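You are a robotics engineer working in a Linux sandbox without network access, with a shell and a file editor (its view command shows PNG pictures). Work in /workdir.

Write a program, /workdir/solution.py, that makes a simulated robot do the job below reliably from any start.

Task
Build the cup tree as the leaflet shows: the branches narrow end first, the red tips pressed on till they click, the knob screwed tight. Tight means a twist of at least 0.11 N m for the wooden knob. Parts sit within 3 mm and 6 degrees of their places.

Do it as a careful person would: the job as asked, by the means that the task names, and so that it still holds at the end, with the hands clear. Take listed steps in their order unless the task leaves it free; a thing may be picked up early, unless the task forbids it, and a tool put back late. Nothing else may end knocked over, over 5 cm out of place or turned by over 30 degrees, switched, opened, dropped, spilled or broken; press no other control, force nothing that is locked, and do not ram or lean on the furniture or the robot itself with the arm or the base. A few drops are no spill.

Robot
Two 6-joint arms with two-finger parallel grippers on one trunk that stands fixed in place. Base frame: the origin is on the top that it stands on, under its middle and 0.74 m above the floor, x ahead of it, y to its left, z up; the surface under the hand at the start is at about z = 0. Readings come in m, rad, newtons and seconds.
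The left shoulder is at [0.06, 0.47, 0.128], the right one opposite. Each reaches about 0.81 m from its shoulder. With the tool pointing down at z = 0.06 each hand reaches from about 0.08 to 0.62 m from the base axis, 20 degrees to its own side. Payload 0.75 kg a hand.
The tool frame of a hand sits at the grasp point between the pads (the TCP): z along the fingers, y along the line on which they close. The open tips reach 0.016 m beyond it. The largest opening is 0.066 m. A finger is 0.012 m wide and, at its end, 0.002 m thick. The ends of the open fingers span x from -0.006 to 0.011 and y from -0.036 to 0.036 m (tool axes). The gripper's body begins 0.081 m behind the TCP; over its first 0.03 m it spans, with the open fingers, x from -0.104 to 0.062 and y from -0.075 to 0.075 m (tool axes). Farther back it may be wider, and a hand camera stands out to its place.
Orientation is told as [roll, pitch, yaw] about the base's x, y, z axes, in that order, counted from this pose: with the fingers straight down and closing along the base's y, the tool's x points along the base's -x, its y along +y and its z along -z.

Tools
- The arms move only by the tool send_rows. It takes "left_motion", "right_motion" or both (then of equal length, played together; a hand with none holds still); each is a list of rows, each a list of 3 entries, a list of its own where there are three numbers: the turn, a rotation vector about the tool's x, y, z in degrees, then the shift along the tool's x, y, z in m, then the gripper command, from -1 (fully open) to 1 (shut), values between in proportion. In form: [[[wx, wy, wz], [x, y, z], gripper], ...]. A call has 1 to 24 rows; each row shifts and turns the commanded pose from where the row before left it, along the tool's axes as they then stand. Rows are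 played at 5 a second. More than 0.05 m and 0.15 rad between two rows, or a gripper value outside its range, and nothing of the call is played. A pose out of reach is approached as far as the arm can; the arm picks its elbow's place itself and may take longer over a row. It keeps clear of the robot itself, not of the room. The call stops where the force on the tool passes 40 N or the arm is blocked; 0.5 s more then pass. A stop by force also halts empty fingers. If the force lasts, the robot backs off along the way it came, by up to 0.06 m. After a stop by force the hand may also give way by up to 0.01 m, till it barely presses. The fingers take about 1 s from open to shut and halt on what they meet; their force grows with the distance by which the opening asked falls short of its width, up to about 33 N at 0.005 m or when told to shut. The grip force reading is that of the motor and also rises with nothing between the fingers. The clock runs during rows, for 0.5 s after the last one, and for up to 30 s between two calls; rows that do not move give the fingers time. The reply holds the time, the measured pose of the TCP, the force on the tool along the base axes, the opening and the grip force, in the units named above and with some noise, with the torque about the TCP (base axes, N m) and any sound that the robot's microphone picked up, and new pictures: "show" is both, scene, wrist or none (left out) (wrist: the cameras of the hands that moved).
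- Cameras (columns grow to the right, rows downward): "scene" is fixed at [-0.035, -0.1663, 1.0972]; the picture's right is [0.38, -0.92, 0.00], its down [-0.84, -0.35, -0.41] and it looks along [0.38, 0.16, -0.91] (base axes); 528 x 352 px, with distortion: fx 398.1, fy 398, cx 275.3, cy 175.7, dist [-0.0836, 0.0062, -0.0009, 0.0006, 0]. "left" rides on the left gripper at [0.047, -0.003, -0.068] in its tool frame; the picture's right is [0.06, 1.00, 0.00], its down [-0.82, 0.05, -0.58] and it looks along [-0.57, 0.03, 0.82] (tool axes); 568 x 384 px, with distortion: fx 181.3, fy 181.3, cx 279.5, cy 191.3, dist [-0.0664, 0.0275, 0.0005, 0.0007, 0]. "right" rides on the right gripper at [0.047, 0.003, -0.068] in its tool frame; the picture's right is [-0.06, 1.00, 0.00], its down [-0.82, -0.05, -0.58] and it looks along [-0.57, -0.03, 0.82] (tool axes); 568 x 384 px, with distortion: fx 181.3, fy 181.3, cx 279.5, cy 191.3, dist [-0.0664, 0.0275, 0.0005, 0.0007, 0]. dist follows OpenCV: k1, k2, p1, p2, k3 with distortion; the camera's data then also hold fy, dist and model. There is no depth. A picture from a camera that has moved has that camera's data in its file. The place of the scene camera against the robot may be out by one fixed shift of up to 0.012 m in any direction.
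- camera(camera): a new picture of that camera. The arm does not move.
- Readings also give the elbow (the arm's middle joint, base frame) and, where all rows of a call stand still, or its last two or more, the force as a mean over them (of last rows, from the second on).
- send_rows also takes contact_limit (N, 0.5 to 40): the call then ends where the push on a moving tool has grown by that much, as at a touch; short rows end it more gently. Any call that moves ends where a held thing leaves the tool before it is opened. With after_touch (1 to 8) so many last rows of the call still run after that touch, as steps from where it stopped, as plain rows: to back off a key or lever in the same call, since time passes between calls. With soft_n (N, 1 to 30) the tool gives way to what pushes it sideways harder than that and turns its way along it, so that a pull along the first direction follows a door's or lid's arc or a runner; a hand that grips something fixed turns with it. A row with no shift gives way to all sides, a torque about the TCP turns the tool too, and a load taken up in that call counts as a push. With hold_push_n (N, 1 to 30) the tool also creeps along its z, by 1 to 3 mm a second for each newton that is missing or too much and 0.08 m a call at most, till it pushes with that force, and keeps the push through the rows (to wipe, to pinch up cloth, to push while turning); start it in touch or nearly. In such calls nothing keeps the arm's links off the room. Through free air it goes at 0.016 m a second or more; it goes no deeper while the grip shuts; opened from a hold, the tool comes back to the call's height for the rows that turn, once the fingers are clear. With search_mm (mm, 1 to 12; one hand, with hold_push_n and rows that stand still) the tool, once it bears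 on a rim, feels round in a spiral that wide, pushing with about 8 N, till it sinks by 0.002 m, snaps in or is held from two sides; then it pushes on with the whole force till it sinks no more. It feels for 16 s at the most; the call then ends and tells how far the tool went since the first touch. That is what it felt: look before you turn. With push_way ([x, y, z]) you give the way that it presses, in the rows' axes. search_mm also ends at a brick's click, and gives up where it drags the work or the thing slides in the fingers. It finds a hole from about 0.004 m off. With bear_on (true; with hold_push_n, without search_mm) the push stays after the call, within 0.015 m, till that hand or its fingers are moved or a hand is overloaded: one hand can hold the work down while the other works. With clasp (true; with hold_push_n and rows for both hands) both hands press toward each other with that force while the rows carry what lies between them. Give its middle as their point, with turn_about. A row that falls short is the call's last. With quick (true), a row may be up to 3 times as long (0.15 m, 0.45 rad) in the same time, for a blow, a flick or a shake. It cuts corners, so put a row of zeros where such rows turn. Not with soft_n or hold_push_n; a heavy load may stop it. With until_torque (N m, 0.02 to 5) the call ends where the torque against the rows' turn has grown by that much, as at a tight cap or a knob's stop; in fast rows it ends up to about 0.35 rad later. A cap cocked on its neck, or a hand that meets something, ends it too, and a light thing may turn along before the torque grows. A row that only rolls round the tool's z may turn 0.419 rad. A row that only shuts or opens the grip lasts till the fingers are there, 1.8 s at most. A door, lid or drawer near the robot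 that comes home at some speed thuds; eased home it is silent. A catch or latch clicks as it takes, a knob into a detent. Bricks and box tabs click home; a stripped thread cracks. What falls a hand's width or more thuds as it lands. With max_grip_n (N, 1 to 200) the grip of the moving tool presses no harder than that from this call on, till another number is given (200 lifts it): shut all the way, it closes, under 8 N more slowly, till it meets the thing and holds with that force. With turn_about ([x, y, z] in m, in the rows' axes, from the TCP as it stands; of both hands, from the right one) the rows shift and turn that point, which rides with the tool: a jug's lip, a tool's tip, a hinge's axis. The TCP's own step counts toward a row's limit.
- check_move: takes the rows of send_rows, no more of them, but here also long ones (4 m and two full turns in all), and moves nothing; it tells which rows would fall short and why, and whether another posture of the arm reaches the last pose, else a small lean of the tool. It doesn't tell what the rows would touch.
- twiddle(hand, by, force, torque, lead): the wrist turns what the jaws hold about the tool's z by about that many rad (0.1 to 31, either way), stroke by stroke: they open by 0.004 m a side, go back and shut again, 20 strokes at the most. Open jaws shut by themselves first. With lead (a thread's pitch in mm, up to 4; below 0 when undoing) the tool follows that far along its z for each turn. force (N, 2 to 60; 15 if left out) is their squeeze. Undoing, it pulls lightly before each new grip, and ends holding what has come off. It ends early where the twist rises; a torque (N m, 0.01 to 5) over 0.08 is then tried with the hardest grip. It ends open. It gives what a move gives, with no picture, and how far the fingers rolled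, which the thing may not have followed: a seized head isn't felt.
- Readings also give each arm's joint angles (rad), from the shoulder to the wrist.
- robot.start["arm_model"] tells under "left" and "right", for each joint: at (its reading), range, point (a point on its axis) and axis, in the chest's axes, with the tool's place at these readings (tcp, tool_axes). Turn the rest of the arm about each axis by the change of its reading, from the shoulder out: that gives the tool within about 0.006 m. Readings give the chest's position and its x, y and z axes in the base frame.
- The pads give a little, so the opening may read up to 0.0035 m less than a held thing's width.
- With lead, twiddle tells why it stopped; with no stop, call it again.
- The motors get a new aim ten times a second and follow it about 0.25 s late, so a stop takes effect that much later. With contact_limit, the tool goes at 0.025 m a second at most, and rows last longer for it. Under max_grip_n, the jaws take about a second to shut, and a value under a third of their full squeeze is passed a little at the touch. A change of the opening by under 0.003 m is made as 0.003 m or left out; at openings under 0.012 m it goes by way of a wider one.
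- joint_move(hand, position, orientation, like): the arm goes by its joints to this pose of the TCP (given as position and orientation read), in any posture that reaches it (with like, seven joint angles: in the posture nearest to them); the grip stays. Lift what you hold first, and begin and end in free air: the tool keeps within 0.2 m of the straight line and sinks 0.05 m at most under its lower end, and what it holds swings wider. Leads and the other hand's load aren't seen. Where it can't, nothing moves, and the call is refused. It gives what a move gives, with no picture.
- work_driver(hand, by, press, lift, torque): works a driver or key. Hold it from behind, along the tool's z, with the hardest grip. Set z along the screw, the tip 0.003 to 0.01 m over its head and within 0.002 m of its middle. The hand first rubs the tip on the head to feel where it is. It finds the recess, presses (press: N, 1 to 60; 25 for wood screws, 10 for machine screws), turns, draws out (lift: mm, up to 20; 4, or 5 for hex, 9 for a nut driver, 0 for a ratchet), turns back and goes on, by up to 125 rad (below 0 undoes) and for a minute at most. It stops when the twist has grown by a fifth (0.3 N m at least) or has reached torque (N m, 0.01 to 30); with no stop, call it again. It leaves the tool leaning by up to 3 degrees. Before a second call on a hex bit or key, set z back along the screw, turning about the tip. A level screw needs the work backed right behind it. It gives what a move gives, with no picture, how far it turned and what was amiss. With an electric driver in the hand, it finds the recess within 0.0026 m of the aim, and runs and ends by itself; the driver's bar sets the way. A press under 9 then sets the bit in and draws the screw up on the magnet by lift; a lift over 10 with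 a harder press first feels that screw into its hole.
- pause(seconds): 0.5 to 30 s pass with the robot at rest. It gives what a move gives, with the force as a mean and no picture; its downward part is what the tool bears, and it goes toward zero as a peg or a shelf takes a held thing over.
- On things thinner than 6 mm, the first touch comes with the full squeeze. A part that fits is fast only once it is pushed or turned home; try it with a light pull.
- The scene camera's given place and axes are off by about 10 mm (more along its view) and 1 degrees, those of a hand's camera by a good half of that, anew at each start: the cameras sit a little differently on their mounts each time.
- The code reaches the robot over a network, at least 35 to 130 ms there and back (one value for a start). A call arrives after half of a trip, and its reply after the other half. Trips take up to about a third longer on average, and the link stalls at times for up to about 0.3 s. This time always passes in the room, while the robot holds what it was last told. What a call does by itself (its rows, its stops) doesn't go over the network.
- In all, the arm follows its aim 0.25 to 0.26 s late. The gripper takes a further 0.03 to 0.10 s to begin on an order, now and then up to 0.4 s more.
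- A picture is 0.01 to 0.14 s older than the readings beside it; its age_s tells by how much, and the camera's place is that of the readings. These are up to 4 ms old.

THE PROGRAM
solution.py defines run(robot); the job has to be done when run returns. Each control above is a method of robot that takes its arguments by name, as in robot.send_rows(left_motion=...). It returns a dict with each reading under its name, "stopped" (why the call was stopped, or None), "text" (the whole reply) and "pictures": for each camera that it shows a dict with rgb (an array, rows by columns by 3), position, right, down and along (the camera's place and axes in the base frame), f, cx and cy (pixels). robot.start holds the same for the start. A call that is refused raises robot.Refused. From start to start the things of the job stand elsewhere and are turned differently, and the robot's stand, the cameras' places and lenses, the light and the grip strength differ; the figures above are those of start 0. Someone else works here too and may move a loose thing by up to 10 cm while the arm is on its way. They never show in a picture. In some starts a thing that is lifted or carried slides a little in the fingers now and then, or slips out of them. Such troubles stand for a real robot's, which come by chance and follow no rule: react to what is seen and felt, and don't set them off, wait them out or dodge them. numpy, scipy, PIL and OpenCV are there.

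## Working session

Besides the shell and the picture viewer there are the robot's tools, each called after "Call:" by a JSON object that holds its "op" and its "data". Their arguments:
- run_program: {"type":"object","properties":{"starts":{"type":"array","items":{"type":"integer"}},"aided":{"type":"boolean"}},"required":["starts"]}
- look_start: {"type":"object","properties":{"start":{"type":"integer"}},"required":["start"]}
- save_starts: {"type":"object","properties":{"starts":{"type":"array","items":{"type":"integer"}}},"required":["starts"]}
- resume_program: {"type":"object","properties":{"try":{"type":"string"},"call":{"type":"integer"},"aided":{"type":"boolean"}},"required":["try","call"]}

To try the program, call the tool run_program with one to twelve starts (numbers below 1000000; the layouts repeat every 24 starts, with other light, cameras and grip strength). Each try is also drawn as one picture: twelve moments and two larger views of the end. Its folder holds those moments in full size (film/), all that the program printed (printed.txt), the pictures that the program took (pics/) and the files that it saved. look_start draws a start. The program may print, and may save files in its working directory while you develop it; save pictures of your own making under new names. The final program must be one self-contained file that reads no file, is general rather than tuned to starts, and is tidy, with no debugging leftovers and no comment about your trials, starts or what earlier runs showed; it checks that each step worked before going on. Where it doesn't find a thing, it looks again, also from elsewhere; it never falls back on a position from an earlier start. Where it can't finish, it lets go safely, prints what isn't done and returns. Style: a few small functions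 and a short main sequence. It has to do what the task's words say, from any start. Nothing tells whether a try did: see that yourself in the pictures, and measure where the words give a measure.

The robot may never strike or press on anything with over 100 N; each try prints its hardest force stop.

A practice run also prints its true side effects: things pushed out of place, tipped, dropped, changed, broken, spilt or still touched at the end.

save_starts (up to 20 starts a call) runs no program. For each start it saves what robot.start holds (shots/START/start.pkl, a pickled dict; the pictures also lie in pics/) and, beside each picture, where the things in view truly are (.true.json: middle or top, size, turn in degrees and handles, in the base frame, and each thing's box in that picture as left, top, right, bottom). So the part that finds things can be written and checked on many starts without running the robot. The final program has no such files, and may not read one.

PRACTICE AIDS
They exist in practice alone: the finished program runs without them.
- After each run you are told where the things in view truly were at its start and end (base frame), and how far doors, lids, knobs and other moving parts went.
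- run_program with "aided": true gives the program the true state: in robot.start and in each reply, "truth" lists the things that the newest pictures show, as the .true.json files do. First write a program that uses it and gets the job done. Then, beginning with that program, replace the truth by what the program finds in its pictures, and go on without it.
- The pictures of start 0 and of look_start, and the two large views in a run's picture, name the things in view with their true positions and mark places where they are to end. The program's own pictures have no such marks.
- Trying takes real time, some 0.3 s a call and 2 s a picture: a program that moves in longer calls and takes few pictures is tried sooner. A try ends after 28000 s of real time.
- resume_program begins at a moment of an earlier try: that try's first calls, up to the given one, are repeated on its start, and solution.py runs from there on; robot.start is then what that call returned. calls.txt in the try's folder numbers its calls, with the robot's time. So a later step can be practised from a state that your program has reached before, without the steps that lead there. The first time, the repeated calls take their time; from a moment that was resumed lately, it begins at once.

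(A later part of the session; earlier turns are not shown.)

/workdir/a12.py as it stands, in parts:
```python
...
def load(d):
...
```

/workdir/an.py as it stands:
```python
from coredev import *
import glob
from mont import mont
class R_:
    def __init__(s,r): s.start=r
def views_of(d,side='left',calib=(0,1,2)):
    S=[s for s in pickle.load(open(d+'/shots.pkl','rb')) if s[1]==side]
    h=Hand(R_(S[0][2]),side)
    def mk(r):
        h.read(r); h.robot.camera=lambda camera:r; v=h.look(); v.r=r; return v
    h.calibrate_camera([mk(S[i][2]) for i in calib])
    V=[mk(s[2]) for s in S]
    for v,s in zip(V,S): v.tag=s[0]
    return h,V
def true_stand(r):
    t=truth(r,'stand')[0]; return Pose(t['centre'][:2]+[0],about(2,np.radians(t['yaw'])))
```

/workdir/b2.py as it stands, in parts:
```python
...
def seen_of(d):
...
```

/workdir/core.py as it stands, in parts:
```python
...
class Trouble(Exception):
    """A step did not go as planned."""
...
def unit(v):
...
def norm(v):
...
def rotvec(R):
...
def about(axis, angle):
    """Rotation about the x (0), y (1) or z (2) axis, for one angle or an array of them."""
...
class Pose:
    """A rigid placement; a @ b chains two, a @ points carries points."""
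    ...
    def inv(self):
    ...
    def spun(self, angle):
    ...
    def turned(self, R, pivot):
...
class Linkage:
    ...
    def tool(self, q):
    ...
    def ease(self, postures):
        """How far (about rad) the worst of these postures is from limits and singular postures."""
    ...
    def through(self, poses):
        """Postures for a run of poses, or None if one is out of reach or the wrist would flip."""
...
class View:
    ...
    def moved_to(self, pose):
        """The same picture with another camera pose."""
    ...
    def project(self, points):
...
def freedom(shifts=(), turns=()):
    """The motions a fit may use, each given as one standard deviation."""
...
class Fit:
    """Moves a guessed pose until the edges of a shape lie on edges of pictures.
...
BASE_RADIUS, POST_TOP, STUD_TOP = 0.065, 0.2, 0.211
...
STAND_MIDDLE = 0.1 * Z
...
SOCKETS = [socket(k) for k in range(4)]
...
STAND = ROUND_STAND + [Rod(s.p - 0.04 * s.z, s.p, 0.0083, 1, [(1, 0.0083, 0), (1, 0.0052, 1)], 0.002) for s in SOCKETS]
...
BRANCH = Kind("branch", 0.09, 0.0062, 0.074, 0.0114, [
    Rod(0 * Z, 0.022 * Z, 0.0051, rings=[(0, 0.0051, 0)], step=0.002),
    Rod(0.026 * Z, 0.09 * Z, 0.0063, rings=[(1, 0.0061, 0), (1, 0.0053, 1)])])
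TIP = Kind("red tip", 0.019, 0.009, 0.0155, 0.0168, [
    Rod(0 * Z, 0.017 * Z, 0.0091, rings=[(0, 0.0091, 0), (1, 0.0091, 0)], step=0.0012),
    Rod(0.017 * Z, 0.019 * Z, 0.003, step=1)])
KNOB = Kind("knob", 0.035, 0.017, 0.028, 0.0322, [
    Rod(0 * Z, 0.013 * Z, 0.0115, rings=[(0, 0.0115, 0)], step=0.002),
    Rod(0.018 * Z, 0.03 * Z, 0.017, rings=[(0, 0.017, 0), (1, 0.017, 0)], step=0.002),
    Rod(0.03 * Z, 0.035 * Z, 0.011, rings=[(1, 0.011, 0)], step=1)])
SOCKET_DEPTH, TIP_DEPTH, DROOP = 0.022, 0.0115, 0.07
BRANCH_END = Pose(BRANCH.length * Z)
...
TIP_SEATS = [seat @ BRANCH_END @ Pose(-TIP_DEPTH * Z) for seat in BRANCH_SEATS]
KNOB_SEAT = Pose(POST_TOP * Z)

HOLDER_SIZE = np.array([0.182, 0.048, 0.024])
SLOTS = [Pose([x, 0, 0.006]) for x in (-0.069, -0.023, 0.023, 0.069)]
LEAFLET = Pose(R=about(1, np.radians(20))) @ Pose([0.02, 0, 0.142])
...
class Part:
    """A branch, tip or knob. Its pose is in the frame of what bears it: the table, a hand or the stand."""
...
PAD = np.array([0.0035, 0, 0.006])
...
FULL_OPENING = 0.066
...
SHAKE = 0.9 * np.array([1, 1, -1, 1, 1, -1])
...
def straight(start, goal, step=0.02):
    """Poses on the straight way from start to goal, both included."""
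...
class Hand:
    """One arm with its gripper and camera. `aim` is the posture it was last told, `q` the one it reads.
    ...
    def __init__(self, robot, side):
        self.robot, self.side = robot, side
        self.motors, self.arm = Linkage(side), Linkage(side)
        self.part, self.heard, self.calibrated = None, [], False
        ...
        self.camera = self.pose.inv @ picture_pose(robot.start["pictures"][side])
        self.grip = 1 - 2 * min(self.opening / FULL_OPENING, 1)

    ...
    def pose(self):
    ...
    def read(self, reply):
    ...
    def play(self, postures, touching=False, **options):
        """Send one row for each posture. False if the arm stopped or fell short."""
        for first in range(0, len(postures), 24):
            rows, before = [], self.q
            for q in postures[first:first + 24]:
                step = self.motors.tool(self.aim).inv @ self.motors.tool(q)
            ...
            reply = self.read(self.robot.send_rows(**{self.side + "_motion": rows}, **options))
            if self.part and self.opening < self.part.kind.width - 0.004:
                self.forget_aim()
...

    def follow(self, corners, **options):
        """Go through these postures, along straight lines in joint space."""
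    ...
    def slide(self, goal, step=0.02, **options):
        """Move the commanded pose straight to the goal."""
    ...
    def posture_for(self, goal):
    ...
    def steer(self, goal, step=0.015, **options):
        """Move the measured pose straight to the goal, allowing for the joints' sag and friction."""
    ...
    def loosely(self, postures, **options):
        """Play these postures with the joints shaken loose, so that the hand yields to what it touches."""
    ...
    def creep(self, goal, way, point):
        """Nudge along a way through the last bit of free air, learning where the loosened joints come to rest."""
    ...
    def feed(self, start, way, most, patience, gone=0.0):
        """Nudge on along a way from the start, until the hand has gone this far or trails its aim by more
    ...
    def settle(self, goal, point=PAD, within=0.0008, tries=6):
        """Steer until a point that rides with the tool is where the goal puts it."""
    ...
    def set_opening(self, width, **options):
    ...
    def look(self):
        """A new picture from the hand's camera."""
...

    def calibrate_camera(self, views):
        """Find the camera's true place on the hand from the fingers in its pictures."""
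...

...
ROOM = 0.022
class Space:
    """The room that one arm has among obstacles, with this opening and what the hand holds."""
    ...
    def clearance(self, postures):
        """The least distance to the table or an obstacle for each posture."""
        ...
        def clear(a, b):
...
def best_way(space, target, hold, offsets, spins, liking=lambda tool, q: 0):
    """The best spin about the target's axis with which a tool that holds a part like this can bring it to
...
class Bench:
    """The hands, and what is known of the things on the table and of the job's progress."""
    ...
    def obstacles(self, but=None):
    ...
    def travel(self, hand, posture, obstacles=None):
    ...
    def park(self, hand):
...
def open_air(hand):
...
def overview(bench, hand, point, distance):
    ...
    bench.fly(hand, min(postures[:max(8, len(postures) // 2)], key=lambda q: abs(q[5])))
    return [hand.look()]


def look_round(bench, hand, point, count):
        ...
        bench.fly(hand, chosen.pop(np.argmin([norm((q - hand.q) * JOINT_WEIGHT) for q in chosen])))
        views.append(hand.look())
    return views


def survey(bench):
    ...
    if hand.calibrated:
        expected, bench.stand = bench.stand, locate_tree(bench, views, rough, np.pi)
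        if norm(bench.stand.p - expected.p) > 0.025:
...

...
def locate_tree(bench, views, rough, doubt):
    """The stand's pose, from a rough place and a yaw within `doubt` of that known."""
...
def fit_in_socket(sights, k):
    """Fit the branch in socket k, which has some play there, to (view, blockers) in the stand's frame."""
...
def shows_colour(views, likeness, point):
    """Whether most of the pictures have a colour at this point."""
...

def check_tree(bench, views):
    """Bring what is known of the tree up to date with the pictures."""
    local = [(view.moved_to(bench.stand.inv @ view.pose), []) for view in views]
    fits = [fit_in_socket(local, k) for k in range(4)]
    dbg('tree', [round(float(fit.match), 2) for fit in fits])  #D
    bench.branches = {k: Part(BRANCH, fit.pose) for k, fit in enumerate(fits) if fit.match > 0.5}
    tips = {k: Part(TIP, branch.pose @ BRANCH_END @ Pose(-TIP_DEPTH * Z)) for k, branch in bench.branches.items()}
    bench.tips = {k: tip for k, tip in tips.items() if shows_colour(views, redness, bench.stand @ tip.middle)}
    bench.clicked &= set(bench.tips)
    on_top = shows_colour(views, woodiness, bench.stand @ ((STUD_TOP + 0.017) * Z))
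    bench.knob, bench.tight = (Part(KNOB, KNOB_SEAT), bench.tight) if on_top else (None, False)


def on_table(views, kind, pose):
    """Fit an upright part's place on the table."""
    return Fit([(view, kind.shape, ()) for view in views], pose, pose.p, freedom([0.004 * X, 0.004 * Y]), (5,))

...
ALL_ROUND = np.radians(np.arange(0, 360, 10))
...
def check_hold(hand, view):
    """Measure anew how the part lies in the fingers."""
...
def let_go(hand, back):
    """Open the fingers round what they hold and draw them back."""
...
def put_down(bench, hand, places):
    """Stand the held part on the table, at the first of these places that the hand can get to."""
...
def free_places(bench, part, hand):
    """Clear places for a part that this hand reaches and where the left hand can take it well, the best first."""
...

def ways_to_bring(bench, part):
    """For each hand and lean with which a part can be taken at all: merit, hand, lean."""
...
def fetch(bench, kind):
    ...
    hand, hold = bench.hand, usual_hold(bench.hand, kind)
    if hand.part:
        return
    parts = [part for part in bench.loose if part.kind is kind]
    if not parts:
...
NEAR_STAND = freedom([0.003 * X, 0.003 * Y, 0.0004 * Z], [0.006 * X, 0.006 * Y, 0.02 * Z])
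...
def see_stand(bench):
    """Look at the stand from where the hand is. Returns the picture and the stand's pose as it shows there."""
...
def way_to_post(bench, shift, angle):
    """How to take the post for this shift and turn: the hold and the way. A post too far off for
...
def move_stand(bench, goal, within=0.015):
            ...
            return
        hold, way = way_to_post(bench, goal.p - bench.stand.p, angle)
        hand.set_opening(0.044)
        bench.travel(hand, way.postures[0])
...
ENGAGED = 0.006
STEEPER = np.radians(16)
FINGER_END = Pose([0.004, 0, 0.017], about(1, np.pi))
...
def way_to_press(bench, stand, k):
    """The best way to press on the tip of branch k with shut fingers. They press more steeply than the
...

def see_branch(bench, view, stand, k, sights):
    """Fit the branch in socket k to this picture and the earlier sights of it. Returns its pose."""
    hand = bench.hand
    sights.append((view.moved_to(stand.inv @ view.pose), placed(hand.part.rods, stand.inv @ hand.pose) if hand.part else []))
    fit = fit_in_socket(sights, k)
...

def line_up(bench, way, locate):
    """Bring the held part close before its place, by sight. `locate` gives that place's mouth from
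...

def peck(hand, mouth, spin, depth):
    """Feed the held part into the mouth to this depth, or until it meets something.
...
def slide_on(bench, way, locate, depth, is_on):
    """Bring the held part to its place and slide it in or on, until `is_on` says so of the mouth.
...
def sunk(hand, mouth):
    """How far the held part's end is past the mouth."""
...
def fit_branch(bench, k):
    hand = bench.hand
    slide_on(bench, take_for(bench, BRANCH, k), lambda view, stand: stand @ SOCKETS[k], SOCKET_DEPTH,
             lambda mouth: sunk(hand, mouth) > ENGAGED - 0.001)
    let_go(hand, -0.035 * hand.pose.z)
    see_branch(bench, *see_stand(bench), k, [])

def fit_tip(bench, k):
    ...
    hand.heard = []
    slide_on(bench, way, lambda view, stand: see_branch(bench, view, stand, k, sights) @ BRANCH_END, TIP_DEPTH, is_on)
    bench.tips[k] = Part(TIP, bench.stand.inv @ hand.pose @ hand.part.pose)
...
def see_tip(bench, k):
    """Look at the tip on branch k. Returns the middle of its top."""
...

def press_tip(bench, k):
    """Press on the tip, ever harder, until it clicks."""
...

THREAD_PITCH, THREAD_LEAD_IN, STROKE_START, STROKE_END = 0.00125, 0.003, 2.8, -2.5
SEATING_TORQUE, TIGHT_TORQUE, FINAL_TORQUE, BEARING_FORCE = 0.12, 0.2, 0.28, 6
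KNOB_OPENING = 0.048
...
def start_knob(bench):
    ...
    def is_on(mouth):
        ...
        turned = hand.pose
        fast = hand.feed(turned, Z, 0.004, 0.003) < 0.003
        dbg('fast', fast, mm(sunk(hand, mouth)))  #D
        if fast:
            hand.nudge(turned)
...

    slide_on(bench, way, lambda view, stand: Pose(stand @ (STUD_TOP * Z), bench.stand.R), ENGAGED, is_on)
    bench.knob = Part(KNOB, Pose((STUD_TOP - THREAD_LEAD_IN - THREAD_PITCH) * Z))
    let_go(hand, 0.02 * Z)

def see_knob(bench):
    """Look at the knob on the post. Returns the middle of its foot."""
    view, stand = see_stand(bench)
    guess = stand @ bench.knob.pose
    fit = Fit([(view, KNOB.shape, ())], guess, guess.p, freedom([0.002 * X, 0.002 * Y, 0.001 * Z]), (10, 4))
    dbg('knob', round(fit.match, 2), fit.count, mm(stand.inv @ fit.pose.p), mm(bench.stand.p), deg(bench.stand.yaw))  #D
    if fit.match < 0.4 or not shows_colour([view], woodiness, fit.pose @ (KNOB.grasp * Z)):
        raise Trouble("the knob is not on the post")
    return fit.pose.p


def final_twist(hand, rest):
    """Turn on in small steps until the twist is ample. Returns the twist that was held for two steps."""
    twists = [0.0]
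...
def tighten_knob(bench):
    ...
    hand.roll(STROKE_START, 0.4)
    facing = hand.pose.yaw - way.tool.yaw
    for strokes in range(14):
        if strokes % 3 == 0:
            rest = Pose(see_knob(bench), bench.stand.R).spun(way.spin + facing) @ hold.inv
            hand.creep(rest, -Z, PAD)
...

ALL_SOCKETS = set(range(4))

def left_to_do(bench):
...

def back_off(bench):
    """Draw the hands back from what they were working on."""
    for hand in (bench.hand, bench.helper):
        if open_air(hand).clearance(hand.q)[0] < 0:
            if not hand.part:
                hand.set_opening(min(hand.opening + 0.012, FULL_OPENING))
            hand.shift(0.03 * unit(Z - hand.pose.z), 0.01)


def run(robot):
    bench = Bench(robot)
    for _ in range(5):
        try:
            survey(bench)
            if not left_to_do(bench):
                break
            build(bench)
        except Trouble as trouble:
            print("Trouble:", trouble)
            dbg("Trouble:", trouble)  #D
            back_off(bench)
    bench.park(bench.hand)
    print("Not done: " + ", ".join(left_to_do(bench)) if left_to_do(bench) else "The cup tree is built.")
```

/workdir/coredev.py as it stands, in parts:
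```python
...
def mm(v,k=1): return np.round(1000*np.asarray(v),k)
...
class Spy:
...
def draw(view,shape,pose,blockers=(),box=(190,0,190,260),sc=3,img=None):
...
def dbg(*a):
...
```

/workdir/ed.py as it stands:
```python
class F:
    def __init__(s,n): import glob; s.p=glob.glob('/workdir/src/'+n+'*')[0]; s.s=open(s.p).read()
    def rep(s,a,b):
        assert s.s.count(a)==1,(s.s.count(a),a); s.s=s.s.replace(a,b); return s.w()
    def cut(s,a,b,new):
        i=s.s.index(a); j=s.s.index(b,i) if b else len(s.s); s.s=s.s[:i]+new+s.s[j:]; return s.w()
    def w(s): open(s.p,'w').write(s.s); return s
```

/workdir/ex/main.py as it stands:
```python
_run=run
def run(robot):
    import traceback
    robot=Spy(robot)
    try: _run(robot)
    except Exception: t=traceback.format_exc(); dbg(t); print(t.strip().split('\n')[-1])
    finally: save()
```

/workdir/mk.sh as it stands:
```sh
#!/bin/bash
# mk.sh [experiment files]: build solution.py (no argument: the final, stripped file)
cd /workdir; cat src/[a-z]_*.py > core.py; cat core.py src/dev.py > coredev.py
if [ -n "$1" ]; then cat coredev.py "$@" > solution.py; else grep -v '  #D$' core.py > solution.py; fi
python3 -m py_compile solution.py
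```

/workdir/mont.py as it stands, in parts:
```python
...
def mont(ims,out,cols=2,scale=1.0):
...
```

```bash
cd /workdir && python3 - <<'E'
from ed import F
f=F('e_')
f.rep("np.array([2.2, 3.5 + 19 * reach, 5.5, 2.5, 3, 2.2]) / 1000","np.array([2.3, 4 + 24 * reach, 8.3, 3, 3.3, 3.8]) / 1000")
f.rep("SHAKE = 0.9 * np.array([1, 1, -1, 1, 1, -1])","SHAKE = np.array([1, 1, -1, 1, 1, -1])")
f.cut("    def loosely","    def give",'''    def loosely(self, postures, **options):
        """Play these postures with the joints shaken loose, so that the hand yields to what it touches."""
        shares = np.resize(SWINGS, len(postures)) * (np.arange(len(postures)) < len(postures) - 1)
        return self.play(postures + self.sag + np.outer(shares, self.band * SHAKE), touching=True, **options)

    def nudge(self, goal):
        """A small step in touch with something."""
        return self.loosely(np.tile(self.posture_for(goal), (len(SWINGS) + 1, 1)))

''')
f.rep("SHAKE = np.array([1, 1, -1, 1, 1, -1])","SHAKE, SWINGS = np.array([1, 1, -1, 1, 1, -1]), [1.1, 1.1, -1.1, -1.1, 1, 1, -0.9, -0.9]")
E
cat > ex/shake.py <<'E'
def run(robot):
    global SWINGS
    robot=Spy(robot); h=Hand(robot,'left'); rng=np.random.default_rng(1)
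    pats={'a':[1,1,-1,-1,.85,.85],'b':[1.25,1.25,-1.15,-1.15,1,1,-.8,-.8],'c':[1.5,1.5,-1.3,-1.3,1.1,1.1,-.8,-.8],'d':[1.2,1.2,-1.2,-1.2]}
    for q in ([-0.7,0.4,1.22,0.43,1.51,1.34],[-0.7,-0.1,1.9,-0.3,1.2,0.5]):
        q=np.array(q); h.follow([np.r_[-0.7,h.aim[1:]],q]); goal=h.arm.tool(q)
        for name,p in pats.items():
            SWINGS=p; C=[];E=[];n=robot.n
            for way in (unit([1,0,-1]),unit([0,1,-1]),unit([-1,-1,-1.4])):
                h.steer(goal+-0.012*way); h.creep(goal,way,-0*Z); C.append(h.pose.p-goal.p)
                for k in range(1,5): h.nudge(goal+0.003*k*way); E.append(h.pose.p-goal.p-0.003*k*way)
            dbg(name,'calls',robot.n-n,'creep',mm(np.sqrt(np.mean(np.square(C),0))),'feed rms',mm(np.sqrt(np.mean(np.square(E),0))),'mean',mm(np.mean(E,0)))
E
./mk.sh ex/shake.py
```

```text
(no output)
```

Call:
{"op": "run_program", "data": {"starts": [13,7], "aided": true}}

```text
start 13: the program ran to its end; ended at 485 s after 267 calls; force stops 0; side effects: none; picture: runs/034_start13/film.png
truly, at the start (base frame, m): cup tree stand middle [0.222, -0.022, 0.106], turned 159.0 degrees; steel branch middle [0.139, 0.199, 0.051], turned -96.0 degrees; steel branch middle [0.185, 0.195, 0.051], turned -96.0 degrees; steel branch middle [0.23, 0.191, 0.051], turned -96.0 degrees; steel branch middle [0.276, 0.186, 0.051], turned -96.0 degrees; red tip cap middle [0.224, 0.098, 0.01], turned 6.0 degrees; red tip cap middle [0.398, -0.147, 0.01], turned -80.0 degrees; red tip cap middle [0.449, 0.007, 0.01], turned 152.0 degrees; red tip cap middle [0.381, 0.046, 0.01], turned 90.0 degrees; wooden knob middle [0.396, 0.144, 0.018], turned -72.0 degrees; leaflet middle [0.561, 0.249, 0.133], turned -90.0 degrees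; wooden branch holder middle [0.208, 0.193, 0.012], turned -6.0 degrees; long bright tube middle [0.272, -0.28, 0.022], turned -90.0 degrees; black side rail middle [0.33, -0.29, 0.017], turned 0.0 degrees; long bright tube middle [0.241, -0.28, 0.022], turned -90.0 degrees; long bright tube middle [0.21, -0.28, 0.022], turned -90.0 degrees
truly, at the end (base frame, m): cup tree stand middle [0.222, -0.022, 0.106], turned 159.0 degrees; steel branch middle [0.139, 0.199, 0.051], turned -96.0 degrees; steel branch middle [0.185, 0.195, 0.051], turned -96.0 degrees; steel branch middle [0.23, 0.191, 0.051], turned -96.0 degrees; steel branch middle [0.276, 0.186, 0.051], turned -96.0 degrees; red tip cap middle [0.224, 0.098, 0.01], turned 6.0 degrees; red tip cap middle [0.398, -0.147, 0.01], turned -80.0 degrees; red tip cap middle [0.449, 0.007, 0.01], turned 152.0 degrees; red tip cap middle [0.381, 0.046, 0.01], turned 90.0 degrees; wooden knob middle [0.396, 0.144, 0.018], turned -72.0 degrees; long bright tube middle [0.272, -0.28, 0.022], turned -90.0 degrees; black side rail middle [0.33, -0.29, 0.017], turned 0.0 degrees; long bright tube middle [0.241, -0.28, 0.022], turned -90.0 degrees; long bright tube middle [0.21, -0.28, 0.022], turned -90.0 degrees; teal locking strip middle [0.382, -0.315, 0.007], turned 0.0 degrees; wooden tube cradle middle [0.21, -0.28, 0.011], turned -90.0 degrees

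start 7: the program ran to its end; ended at 448 s after 253 calls; force stops 0; side effects: none; picture: runs/034_start7/film.png
truly, at the start (base frame, m): cup tree stand middle [0.373, 0.173, 0.106], turned -99.0 degrees; steel branch middle [0.305, 0.302, 0.051], turned -93.0 degrees; steel branch middle [0.35, 0.3, 0.051], turned -93.0 degrees; steel branch middle [0.396, 0.298, 0.051], turned -93.0 degrees; steel branch middle [0.442, 0.296, 0.051], turned -93.0 degrees; red tip cap middle [0.155, 0.06, 0.01], turned 128.0 degrees; red tip cap middle [0.231, 0.202, 0.01], turned 171.0 degrees; red tip cap middle [0.469, -0.039, 0.01], turned -171.0 degrees; red tip cap middle [0.371, 0.039, 0.01], turned 98.0 degrees; wooden knob middle [0.494, 0.047, 0.018], turned 138.0 degrees; white rack base middle [0.375, -0.55, 0.02], turned -90.0 degrees; long bright tube middle [0.31, -0.28, 0.022], turned -90.0 degrees; long bright tube middle [0.279, -0.28, 0.022], turned -90.0 degrees; long bright tube middle [0.341, -0.28, 0.022], turned -90.0 degrees; long bright tube middle [0.248, -0.28, 0.022], turned -90.0 degrees; long bright tube middle [0.372, -0.28, 0.022], turned -90.0 degrees
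truly, at the end (base frame, m): cup tree stand middle [0.373, 0.173, 0.106], turned -99.0 degrees; steel branch middle [0.305, 0.302, 0.051], turned -93.0 degrees; steel branch middle [0.35, 0.3, 0.051], turned -93.0 degrees; steel branch middle [0.396, 0.298, 0.051], turned -93.0 degrees; steel branch middle [0.442, 0.296, 0.051], turned -93.0 degrees; red tip cap middle [0.155, 0.06, 0.01], turned 128.0 degrees; red tip cap middle [0.231, 0.202, 0.01], turned 171.0 degrees; red tip cap middle [0.469, -0.039, 0.01], turned -171.0 degrees; red tip cap middle [0.371, 0.039, 0.01], turned 98.0 degrees; wooden knob middle [0.494, 0.047, 0.018], turned 138.0 degrees; white rack base middle [0.375, -0.55, 0.02], turned -90.0 degrees; long bright tube middle [0.31, -0.28, 0.022], turned -90.0 degrees; long bright tube middle [0.279, -0.28, 0.022], turned -90.0 degrees; long bright tube middle [0.341, -0.28, 0.022], turned -90.0 degrees; long bright tube middle [0.248, -0.28, 0.022], turned -90.0 degrees; long bright tube middle [0.372, -0.28, 0.022], turned -90.0 degrees
```

```bash
cd /workdir; cat runs/034_start13/dbg.txt runs/034_start7/dbg.txt | cut -c1-260
```

```text
[36] a calls 35 creep [0.3 0.9 1.5] feed rms [0.7 1.6 0.9] mean [-0.  -0.6  0.4]
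[69] b calls 33 creep [0.4 0.7 0.4] feed rms [0.8 0.9 1.2] mean [-0.2  0.4 -0.7]
[103] c calls 34 creep [0.1 0.8 0.6] feed rms [0.7 1.2 1.4] mean [-0.2 -0.3 -1.1]
[133] d calls 30 creep [0.5 0.9 0.9] feed rms [0.9 1.4 1.8] mean [-0.2  0.5 -0.9]
[164] a calls 30 creep [0.3 0.2 0.4] feed rms [1.  0.4 0.9] mean [ 0.6 -0.1  0.7]
[197] b calls 33 creep [0.2 0.4 0.2] feed rms [0.8 0.5 0.8] mean [-0.2  0.   0.4]
[232] c calls 35 creep [1.4 1.  0.8] feed rms [0.6 1.3 1.4] mean [-0.   0.1  0.6]
[267] d calls 35 creep [0.2 0.3 1. ] feed rms [0.9 1.  1. ] mean [ 0.4 -0.4 -0.5]
[34] a calls 33 creep [0.2 0.7 0.5] feed rms [0.4 0.6 1. ] mean [ 0.  -0.3 -0.4]
[68] b calls 34 creep [0.7 0.3 0.5] feed rms [0.5 0.6 0.9] mean [-0.2 -0.  -0.5]
[100] c calls 32 creep [0.6 0.4 0.9] feed rms [0.4 0.7 0.7] mean [-0.1 -0.5 -0. ]
[132] d calls 32 creep [0.3 0.4 0.8] feed rms [1.  0.6 1.1] mean [ 0.2 -0.4 -0. ]
[163] a calls 30 creep [0.6 0.4 0.6] feed rms [0.9 0.5 0.7] mean [-0.4  0.1  0.3]
[192] b calls 29 creep [0.2 0.1 0.5] feed rms [0.5 0.4 0.4] mean [-0.  -0.1 -0.3]
[219] c calls 27 creep [0.5 0.4 1. ] feed rms [0.8 0.8 1. ] mean [0.6 0.3 0.1]
[253] d calls 34 creep [0.6 0.7 0.6] feed rms [0.9 0.9 0.6] mean [0.5 0.2 0.3]
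```

```bash
cd /workdir && python3 - <<'E'
from ed import F
F('e_').rep("[1.1, 1.1, -1.1, -1.1, 1, 1, -0.9, -0.9]","np.repeat([1.25, -1.15, 1, -0.8], 2)")
F('j_').rep("[angle] * 3","[angle] * (len(SWINGS) + 1)")
E
./mk.sh ex/main.py; awk -F'[][]' '$2>=655 && $2<=714' runs/032_start13/dbg.txt | cut -c1-140 | head -40; cat > c2.py <<'E'
from b2 import *
ims=[]
for d,idx in (('runs/032_start13',[-1]),('runs/032_start0',[-1])):
    V=seen_of(d)
    for i in idx:
        v=V[i]; f=Fit([(v,STAND,())],v.stand,v.stand@STAND_MIDDLE,NEAR_STAND); g=f.pose@Pose(.2066*Z if '13' in d else .2004*Z)
        k=Fit([(v,KNOB.shape,())],g,g.p,freedom([0.002*X,0.002*Y,0.001*Z]),(10,4)); print(f.match,k.match,mm(f.pose.inv@k.pose.p))
        im=draw(v,KNOB.shape,k.pose,box=(170,40,220,260),sc=2.6); im=draw(v,STAND,f.pose,box=(170,40,220,260),sc=2.6,img=im); ims.append(im)
mont(ims,'v/a.png',2)
E
python3 c2.py
```

```text
[659] lifted [-0.8  2.8  4.1] 8.0 [ -7.7  19.9 -18.5] 0.0215 angle 120.5 shift [-5.3 23.4  0. ] [ 1.23  0.58  0.8   0.05  1.8  -1.09]
[664] expect [223.9  12.2   0. ] 158.2
[665] locate 0.49 [223.   10.8   0. ] 154.1
[670] see knob 0.57 110 [ 0.5 -2.3 -1.1]
[673] see knob 0.56 113 [ 0.1  0.5 -0.6]
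[678] grip 0.0322 spin 320.0 3.05
[681] hold 0.44 0.46 0.46 1 [ 3.6 -0.  36.6] [0.1 0.  0.2] 1.7
[683] hold 0.46 0.47 0.46 2 [ 3.7  0.  36.5] [ 0.1 -0.   0. ] 2.0
[683] stand 0.61 285 [-1.7  1.3 -0. ] [-0.1  0.4  0.4]
[688] hold 0.47 0.47 0.47 3 [ 3.7  0.  36.6] [-0.1  0.1  0.2] 2.1
[688] stand 0.58 285 [-0.3  0.5  0.2] [-0.   0.4 -1. ]
[688] spot [0. 0. 0.]
[695] crept [-0.1  0.4  4.5]
[696]   feed 2.0 5.9 [ 0.7 -0.6 -5.9] [ 12.9 -14.1  -8.6]
[697]   feed 5.0 5.7 [ 1.  -0.7 -5.7] [ 3.4 -3.6  1.3]
[698]   feed 7.0 5.4 [ 1.5 -0.6 -5.4] [-2.4  1.8  3.5]
[699]   feed 9.0 5.7 [ 1.  -0.7 -5.7] [-4.4  5.   4. ]
[700]   feed 11.0 4.8 [ 1.9  0.3 -4.8] [-6.3  7.6  7.3]
[700] peck [ 1.5 -1.2 -2.3]
[700] knob sunk 2.3 [-4.   9.3 -7. ]
[701] stroke True [-2.  -5.5 -0.3] [ 1.8 -8.4  5.6] 0.04 -0.07 0.0322
[702] stroke True [-5.4  0.4 -0.6] [ 0.7 -5.   9.6] 0.06 -2.49 0.0322
[703]   feed 2.0 0.2 [ 1.5 -1.5  0.3] [-9.7 -6.8 15.8]
[704]   feed 4.0 1.2 [ 1.2 -1.3  1.2] [-15.6 -10.9  20.4]
[705]   feed 6.0 0.4 [ 0.2 -0.6  0.4] [6.9 6.5 2.5]
[705] fast True 2.4
[713] stand 0.46 213 [-0.1  5.7  0.1] [ 0.9 -0.1 -0.8]
[713] knob 0.35 113 [ -1.2   1.6 206.2] [220.9  18.4   0. ] 152.7
[713] Trouble: the knob is not on the post
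[714] Traceback (most recent call last):
0.36178300699785426 0.3518294030883636 [  0.6  -5.8 208.2]
0.6152578043234301 0.5164478922428295 [  1.    0.1 200.2]
```

View /workdir/v/a.png

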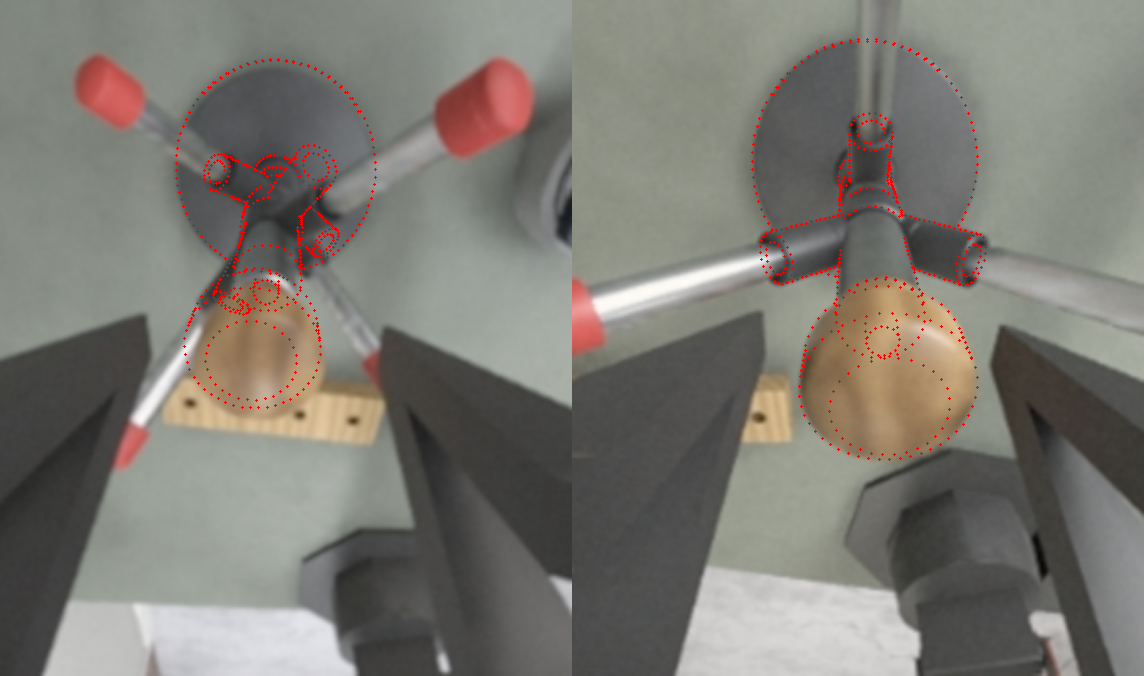

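```bash
cd /workdir && ls shots/0 shots/0/pics; cat > c3.py <<'E'
import json,glob,numpy as np
def things(s):
    T={}
    for f in glob.glob(f'shots/{s}/pics/*.true.json'):
        d=json.load(open(f)); d=d if isinstance(d,list) else d.get('things',d)
        for t in d: T[(t['name'],tuple(np.round(t['centre'],2)))]=t
    return list(T.values())
if __name__=='__main__':
  for s in range(24):
    T=things(s); st=[t for t in T if 'stand' in t['name']][0]; p=np.array(st['centre'][:2])
    d=lambda n:sorted(int(1000*np.linalg.norm(np.array(t['centre'][:2])-p)) for t in T if n in t['name'])
    lf=[t for t in T if 'leaflet' in t['name'] and t['centre'][1]>-.2]
    print(s,np.round(p,2),'L',round(np.linalg.norm(p-[.06,.47]),3),'R',round(np.linalg.norm(p-[.06,-.47]),3),'tips',d('cap'),'knob',d('knob'),'br',d('steel')[:1],'leaf dx',[round(t['centre'][0]-p[0],2) for t in lf],'tube',d('tube')[:1])
E
python3 c3.py
```

```text
shots/0:
pics
start.pkl

shots/0/pics:
000_left.json
000_left.png
000_left.true.json
000_right.json
000_right.png
000_right.true.json
000_scene.json
000_scene.png
000_scene.true.json
0 [0.22 0.17] L 0.341 R 0.663 tips [163, 164, 170, 181] knob [184] br [187] leaf dx [np.float64(0.36)] tube [404]
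1 [0.16 0.13] L 0.352 R 0.613 tips [112, 216, 219, 274] knob [332] br [193] leaf dx [] tube [419]
2 [0.34 0.12] L 0.442 R 0.655 tips [107, 163, 166, 194] knob [151] br [214] leaf dx [] tube [354]
3 [0.26 0.1 ] L 0.418 R 0.604 tips [153, 163, 169, 202] knob [265] br [225] leaf dx [] tube [381]
4 [0.29 0.11] L 0.428 R 0.62 tips [142, 161, 177, 188] knob [139] br [160] leaf dx [np.float64(0.28)] tube [387]
5 [0.19 0.12] L 0.371 R 0.607 tips [121, 177, 181, 197] knob [332] br [198] leaf dx [np.float64(0.37)] tube [362]
6 [0.29 0.04] L 0.49 R 0.556 tips [141, 145, 156, 183] knob [197] br [252] leaf dx [] tube [317]
7 [0.37 0.17] L 0.431 R 0.715 tips [134, 144, 232, 245] knob [174] br [127] leaf dx [] tube [453]
8 [0.22 0.15] L 0.36 R 0.636 tips [187, 218, 275, 313] knob [135] br [171] leaf dx [] tube [426]
9 [0.27 0.16] L 0.38 R 0.662 tips [151, 196, 281, 288] knob [160] br [127] leaf dx [] tube [436]
10 [0.34 0.13] L 0.435 R 0.664 tips [182, 201, 205, 286] knob [208] br [156] leaf dx [np.float64(0.25)] tube [414]
11 [0.19 0.12] L 0.374 R 0.602 tips [145, 181, 185, 255] knob [404] br [201] leaf dx [] tube [400]
12 [0.14 0.16] L 0.324 R 0.631 tips [202, 247, 308, 399] knob [352] br [239] leaf dx [] tube [400]
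13 [ 0.22 -0.02] L 0.518 R 0.476 tips [120, 172, 215, 228] knob [240] br [213] leaf dx [np.float64(0.34)] tube [258]
14 [0.37 0.03] L 0.535 R 0.588 tips [110, 129, 162, 263] knob [142] br [217] leaf dx [np.float64(0.25)] tube [315]
15 [0.24 0.07] L 0.435 R 0.571 tips [144, 181, 187, 216] knob [249] br [238] leaf dx [] tube [353]
16 [0.22 0.28] L 0.254 R 0.762 tips [150, 162, 203, 338] knob [210] br [147] leaf dx [np.float64(0.38)] tube [995]
17 [0.22 0.12] L 0.388 R 0.61 tips [103, 130, 137, 216] knob [175] br [204] leaf dx [] tube [398]
18 [0.4  0.23] L 0.413 R 0.776 tips [173, 175, 190, 289] knob [122] br [150] leaf dx [] tube [465]
19 [0.25 0.2 ] L 0.325 R 0.701 tips [114, 135, 231, 280] knob [158] br [155] leaf dx [] tube [435]
20 [0.3  0.12] L 0.419 R 0.641 tips [129, 135, 174, 242] knob [347] br [130] leaf dx [] tube [405]
21 [0.28 0.15] L 0.385 R 0.659 tips [167, 205, 259, 289] knob [198] br [144] leaf dx [np.float64(0.35)] tube [432]
22 [0.33 0.22] L 0.368 R 0.742 tips [121, 136, 195, 259] knob [137] br [187] leaf dx [np.float64(0.26)] tube [943]
23 [0.16 0.06] L 0.424 R 0.539 tips [174, 242, 245, 333] knob [203] br [212] leaf dx [] tube [345]
```

```bash
cd /workdir && python3 - <<'E'
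from ed import F
f=F('e_')
f.cut("            rows, before = [], self.q\n","            if self.part and",'''            batch, before = postures[first:first + 24], self.q
            poses = [self.motors.tool(q) for q in [self.aim, *batch]]
            steps = [a.inv @ b for a, b in zip(poses, poses[1:])]
            rows = [[np.degrees(rotvec(step.R)).tolist(), step.p.tolist(), self.grip] for step in steps]
            reply = self.read(self.robot.send_rows(**{self.side + "_motion": rows}, **options))
            self.aim = batch[-1]
''')
f.rep("self.grip = 1 - 2 * min(self.opening / FULL_OPENING, 1)","self.grip = float(1 - 2 * min(self.opening / FULL_OPENING, 1))")
f.rep('''    def calibrate_camera(''','''    def look_past(self):
        """A new picture, with the held part left out."""
        view = self.look()
        for *middle, radius in self.part.spheres if self.part else ():
            size = 1.5 * view.focus[0] * radius / norm(self.camera.inv @ middle)
            cv2.circle(view.blind, np.round(view.project(view.tool @ middle)).astype(int).tolist(), int(size) + 3, 1, -1)
        return view

    def calibrate_camera(''')
f=F('g_')
f.rep("    return [hand.look()]\n","    return [hand.look_past()]\n").rep("views.append(hand.look())","views.append(hand.look_past())")
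f.rep("locate_tree(bench, views, rough, np.pi)","locate_tree(bench, views, rough, np.pi / 2)")
f.cut("def check_tree","def on_table",'''def check_tree(bench, views):
    """Bring what is known of the tree up to date with the pictures."""
    local = [(view.moved_to(bench.stand.inv @ view.pose), []) for view in views]
    fits = [fit_in_socket(local, k) for k in range(4)]
    tips = [Part(TIP, fit.pose @ BRANCH_END @ Pose(-TIP_DEPTH * Z)) for fit in fits]
    dbg('tree', [round(float(fit.match), 2) for fit in fits])  #D
    bench.tips = {k: tip for k, tip in enumerate(tips) if shows_colour(views, redness, bench.stand @ tip.middle)}
    bench.branches = {k: Part(BRANCH, fit.pose) for k, fit in enumerate(fits)
                      if k in bench.tips or fit.match > (0.4 if k in bench.branches else 0.5)}
    bench.clicked &= set(bench.tips)
    on_top = shows_colour(views, woodiness, bench.stand @ ((STUD_TOP + 0.012) * Z))
    bench.knob = (bench.knob or Part(KNOB, KNOB_STARTED)) if on_top else None
    bench.tight &= on_top


''')
F('c_').rep("KNOB_SEAT = Pose(POST_TOP * Z)","KNOB_STARTED, KNOB_SEAT = Pose((STUD_TOP - 0.004) * Z), Pose(POST_TOP * Z)")
f=F('j_')
f.rep("THREAD_PITCH, THREAD_LEAD_IN, STROKE_START, STROKE_END = 0.00125, 0.003, 2.8, -2.5","THREAD_PITCH, STROKE_START, STROKE_END = 0.00125, 2.8, -2.5")
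f.rep("Pose((STUD_TOP - THREAD_LEAD_IN - THREAD_PITCH) * Z)","KNOB_STARTED")
f.rep("> 0.1)\n","> 0.15)\n")
f.cut("        fast = hand.feed","        if fast:",'''        hand.nudge(turned, hand.give(PAD, TEST_PULL * Z))
        fast = hand.pose.p[2] - turned.p[2] < 0.002
        dbg('fast', fast, mm(hand.pose.p - turned.p), mm(sunk(hand, mouth)))  #D
''')
f.rep("FINAL_TORQUE, BEARING_FORCE = 0.12, 0.2, 0.28, 6","FINAL_TORQUE = 0.12, 0.2, 0.28\nBEARING_FORCE, TEST_PULL = 6, 4")
f.cut("def see_knob","def final_twist",'''def see_knob(bench):
    """Look at the knob on the post. Returns the middle of its foot."""
    view = bench.hand.look()
    bench.stand = locate_tree(bench, [view], bench.stand, 0.6)
    guess = bench.stand @ bench.knob.pose
    fit = Fit([(view, KNOB.shape, ())], guess, guess.p, freedom([0.002 * X, 0.002 * Y, 0.001 * Z]), (10, 4))
    dbg('knob', round(fit.match, 2), fit.count, mm(bench.stand.inv @ fit.pose.p))  #D
    if fit.match < 0.3 or not shows_colour([view], woodiness, fit.pose @ (KNOB.grasp * Z)):
        raise Trouble("the knob is not on the post")
    return fit.pose.p


''')
f.rep('''    facing = hand.pose.yaw - way.tool.yaw
''','''    facing = about(2, (hand.pose @ hold).yaw)
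''').rep("Pose(see_knob(bench), bench.stand.R).spun(way.spin + facing) @ hold.inv","Pose(see_knob(bench), facing) @ hold.inv")
F('e_').cut("    def nudge","    def give",'''    def nudge(self, goal, lead=0.0):
        """A small step in touch with something; the aim may lead it, to push."""
        return self.loosely(np.tile(self.posture_for(goal) + lead, (len(SWINGS) + 1, 1)))

''')
f=F('i_')
f.cut("def line_up","def peck",'''def line_up(hand, way, locate):
    """Bring the held part close before its place, whose mouth `locate` finds by sight. Returns the mouth."""
    hand.settle((locate() @ Pose(0.01 * Z)).spun(way.spin) @ hand.part.pose.inv, hand.part.pose.p, 0.002)
    return locate()


''')
f.rep("line_up(bench, way, locate)","line_up(hand, way, locate)")
f.rep("lambda view, stand: stand @ SOCKETS[k]","lambda: see_stand(bench)[1] @ SOCKETS[k]")
f.rep("lambda view, stand: see_branch(bench, view, stand, k, sights) @ BRANCH_END","lambda: see_branch(bench, k, sights) @ BRANCH_END")
f.rep("see_branch(bench, *see_stand(bench), k, [])","see_branch(bench, k, [])")
f.rep('''def see_branch(bench, view, stand, k, sights):
    """Fit the branch in socket k to this picture and the earlier sights of it. Returns its pose."""
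    hand = bench.hand
''','''def see_branch(bench, k, sights):
    """Fit the branch in socket k to a new picture and the earlier sights of it. Returns its pose."""
    hand, (view, stand) = bench.hand, see_stand(bench)
''')
F('j_').rep("lambda view, stand: Pose(stand @ (STUD_TOP * Z), bench.stand.R)","lambda: Pose(see_stand(bench)[1] @ (STUD_TOP * Z), bench.stand.R)")
f.cut("def press_tip",None,'''def push_tip(bench, k, way, forces):
    """Set the shut fingers on the tip and push with each of these forces, until it clicks. True if it did."""
    hand, push, upward = bench.hand, way.tool.z, bench.stand.R @ SOCKETS[k].R[:, 0]

    def before_tip(gap):
        return way.tool + (see_tip(bench, k) + 0.001 * upward - gap * push - way.tool @ FINGER_END.p)

    hand.settle(before_tip(0.011), FINGER_END.p, 0.002)
    start = before_tip(0.003)
    hand.creep(start, push, FINGER_END.p)
    hand.heard = []
    hand.feed(start, push, 0.014, 0.003)
    rest, give = hand.aim, hand.give(FINGER_END.p, push)
    for force in forces:
        if "snap" in hand.heard or not hand.follow([rest + force * give], touching=True):
            break
        dbg('  press', force, mm((hand.pose @ FINGER_END.p - start @ FINGER_END.p) @ (bench.stand @ SOCKETS[k]).R), np.round(hand.force @ (bench.stand @ SOCKETS[k]).R, 1), hand.heard)  #D
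    hand.slide(start + -0.022 * push, 0.01)
    dbg('CLICK' if "snap" in hand.heard else 'NO CLICK', k, force)  #D
    return "snap" in hand.heard


def press_tip(bench, k):
    """Press on the tip ever harder, and at last with one firm shove, until it clicks."""
    hand, way = bench.hand, way_to_press(bench, bench.stand, k)
    if way is None:
        bench.awkward.add(k)
        raise Trouble("the hand cannot press that tip")
    put_away(bench)
    hand.set_opening(0)
    bench.travel(hand, way.postures[0])
    if not (push_tip(bench, k, way, range(10, 46, 5)) or push_tip(bench, k, way, [FIRM_SHOVE])):
        print("A tip took a firm shove without a click; it seems to be home already.")
    bench.clicked.add(k)
    see_tip(bench, k)
''')
f.rep("STEEPER = np.radians(16)","STEEPER, FIRM_SHOVE = np.radians(16), 55")
f.rep('''        hold, way = way_to_post(bench, goal.p - bench.stand.p, angle)
''','''        put_away(bench)
        hold, way = way_to_post(bench, goal.p - bench.stand.p, angle)
''')
f=F('h_')
f.rep('''def ways_to_bring(''','''def put_back(bench):
    """Stand the held branch in an empty slot of the holder."""
    hand = bench.hand
    slots = [bench.holder @ slot for slot in SLOTS] if bench.holder else []
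    mouths = [slot + SLOT_DEPTH * Z for slot in slots if all(norm(part.pose.p - slot.p) > 0.02 for part in bench.loose)]
    space = Space(hand.arm, bench.obstacles(), BRANCH.width + 0.016)
    ways = [(best_way(space, mouth, hand.part.pose, [0.03 * Z, 0 * Z, -SLOT_DEPTH * Z], ALL_ROUND), mouth) for mouth in mouths]
    way, mouth = max(ways, key=lambda pair: pair[0].merit if pair[0] else -9, default=(None, None))
    if way is None:
        raise Trouble("there is no slot to put the branch back in")

    def locate():
        check_hold(hand, hand.look())
        return mouth

    slide_on(bench, way, locate, SLOT_DEPTH, lambda mouth: sunk(hand, mouth) > ENGAGED)
    bench.loose.append(Part(BRANCH, mouth + -SLOT_DEPTH * Z))
    let_go(hand, 0.05 * Z)


def put_away(bench):
    """Empty both hands."""
    for hand in (bench.helper, bench.hand):
        if hand.part and hand.part.kind is BRANCH:
            put_back(bench)
        elif hand.part:
            put_down(bench, hand, free_places(bench, hand.part, hand))
    bench.park(bench.helper)


def ways_to_bring(''')
f.rep('''    if hand.part:
        return
    parts''','''    if hand.part and hand.part.kind is kind:
        return
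    put_away(bench)
    parts''')
F('c_').rep("SLOTS = [Pose([x, 0, 0.006]) for x in (-0.069, -0.023, 0.023, 0.069)]","SLOT_DEPTH = 0.018\nSLOTS = [Pose([x, 0, HOLDER_SIZE[2] - SLOT_DEPTH]) for x in (-0.069, -0.023, 0.023, 0.069)]")
f=F('z_')
f.cut("def back_off",None,'''def back_off(bench):
    """Draw the hands back from what they were working on, and up as far as that is plainly clear."""
    for hand in (bench.hand, bench.helper):
        if bench.stand and open_air(hand).clearance(hand.q)[0] < 0:
            if not hand.part:
                hand.set_opening(min(hand.opening + 0.012, FULL_OPENING))
            space = Space(hand.arm, bench.obstacles(), hand.opening, hand.part.spheres if hand.part else ())
            least = min(space.clearance(hand.q)[0] - 0.002, ROOM)
            for way in (unit(Z - hand.pose.z), Z, Z, Z, Z, Z):
                postures = hand.arm.through(straight(hand.aimed, hand.aimed + 0.035 * way, 0.012))
                if hand.arm.ease(postures) > 0 and space.clearance(postures[-1])[0] > least:
                    hand.play(postures[1:])
                if open_air(hand).clearance(hand.q)[0] > 0:
                    break


def attempt(robot, step, *arguments):
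    """Take a step. False if it met with trouble."""
    try:
        step(*arguments)
        return True
    except (Trouble, robot.Refused) as trouble:
        print("Trouble:", trouble)
        dbg("Trouble:", trouble)  #D
        return False


def run(robot):
    bench = Bench(robot)
    for _ in range(ROUNDS):
        if attempt(robot, survey, bench) and (not left_to_do(bench) or attempt(robot, build, bench)):
            if not left_to_do(bench):
                break
        attempt(robot, back_off, bench)
''')
f.cut("def run(robot)",None,'''def run(robot):
    bench = Bench(robot)
    for _ in range(ROUNDS):
        surveyed = attempt(robot, survey, bench)
        if surveyed and not left_to_do(bench):
            break
        if not (surveyed and attempt(robot, build, bench)):
            attempt(robot, back_off, bench)
    attempt(robot, put_away, bench)
    attempt(robot, bench.park, bench.hand)
    print("Not done: " + ", ".join(left_to_do(bench)) if left_to_do(bench) else "The cup tree is built.")
''')
f.rep("ALL_SOCKETS = set(range(4))","ALL_SOCKETS, ROUNDS = set(range(4)), 10")
E
./mk.sh ex/main.py; cat > c4.py <<'E'
from b2 import *
import sys
for d in sys.argv[1:]:
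    S=pickle.load(open(d+'/shots.pkl','rb')); e=pickle.load(open(d+'/seen.pkl','rb'))[0]
    h=Hand(R_(S[0][2]),'left'); h.camera=Pose(*e['camera']); h.arm.offsets=e['offsets']; h.arm.bias=Pose(*e['bias']); V=[]
    for s in S[:11]:
        h.read(s[2]); h.robot.camera=lambda camera:s[2]; V.append(h.look())
    st=Pose(*e['first']); print(d,[round(float(fit_in_socket([(v.moved_to(st.inv@v.pose),[]) for v in V],k).match),2) for k in range(4)])
E
python3 c4.py runs/032* runs/031_start3 runs/029* runs/030*
```

```text
runs/032_start0 [0.2, 0.16, 0.13, 0.23]
runs/032_start13 [0.15, 0.38, 0.23, 0.17]
runs/031_start3 [0.15, 0.19, 0.16, 0.21]
runs/029_start0 [0.16, 0.23, 0.14, 0.17]
runs/029_start4 [0.24, 0.17, 0.14, 0.17]
runs/030_start0 [0.18, 0.14, 0.13, 0.22]
runs/030_start3 [0.14, 0.18, 0.16, 0.2]
```

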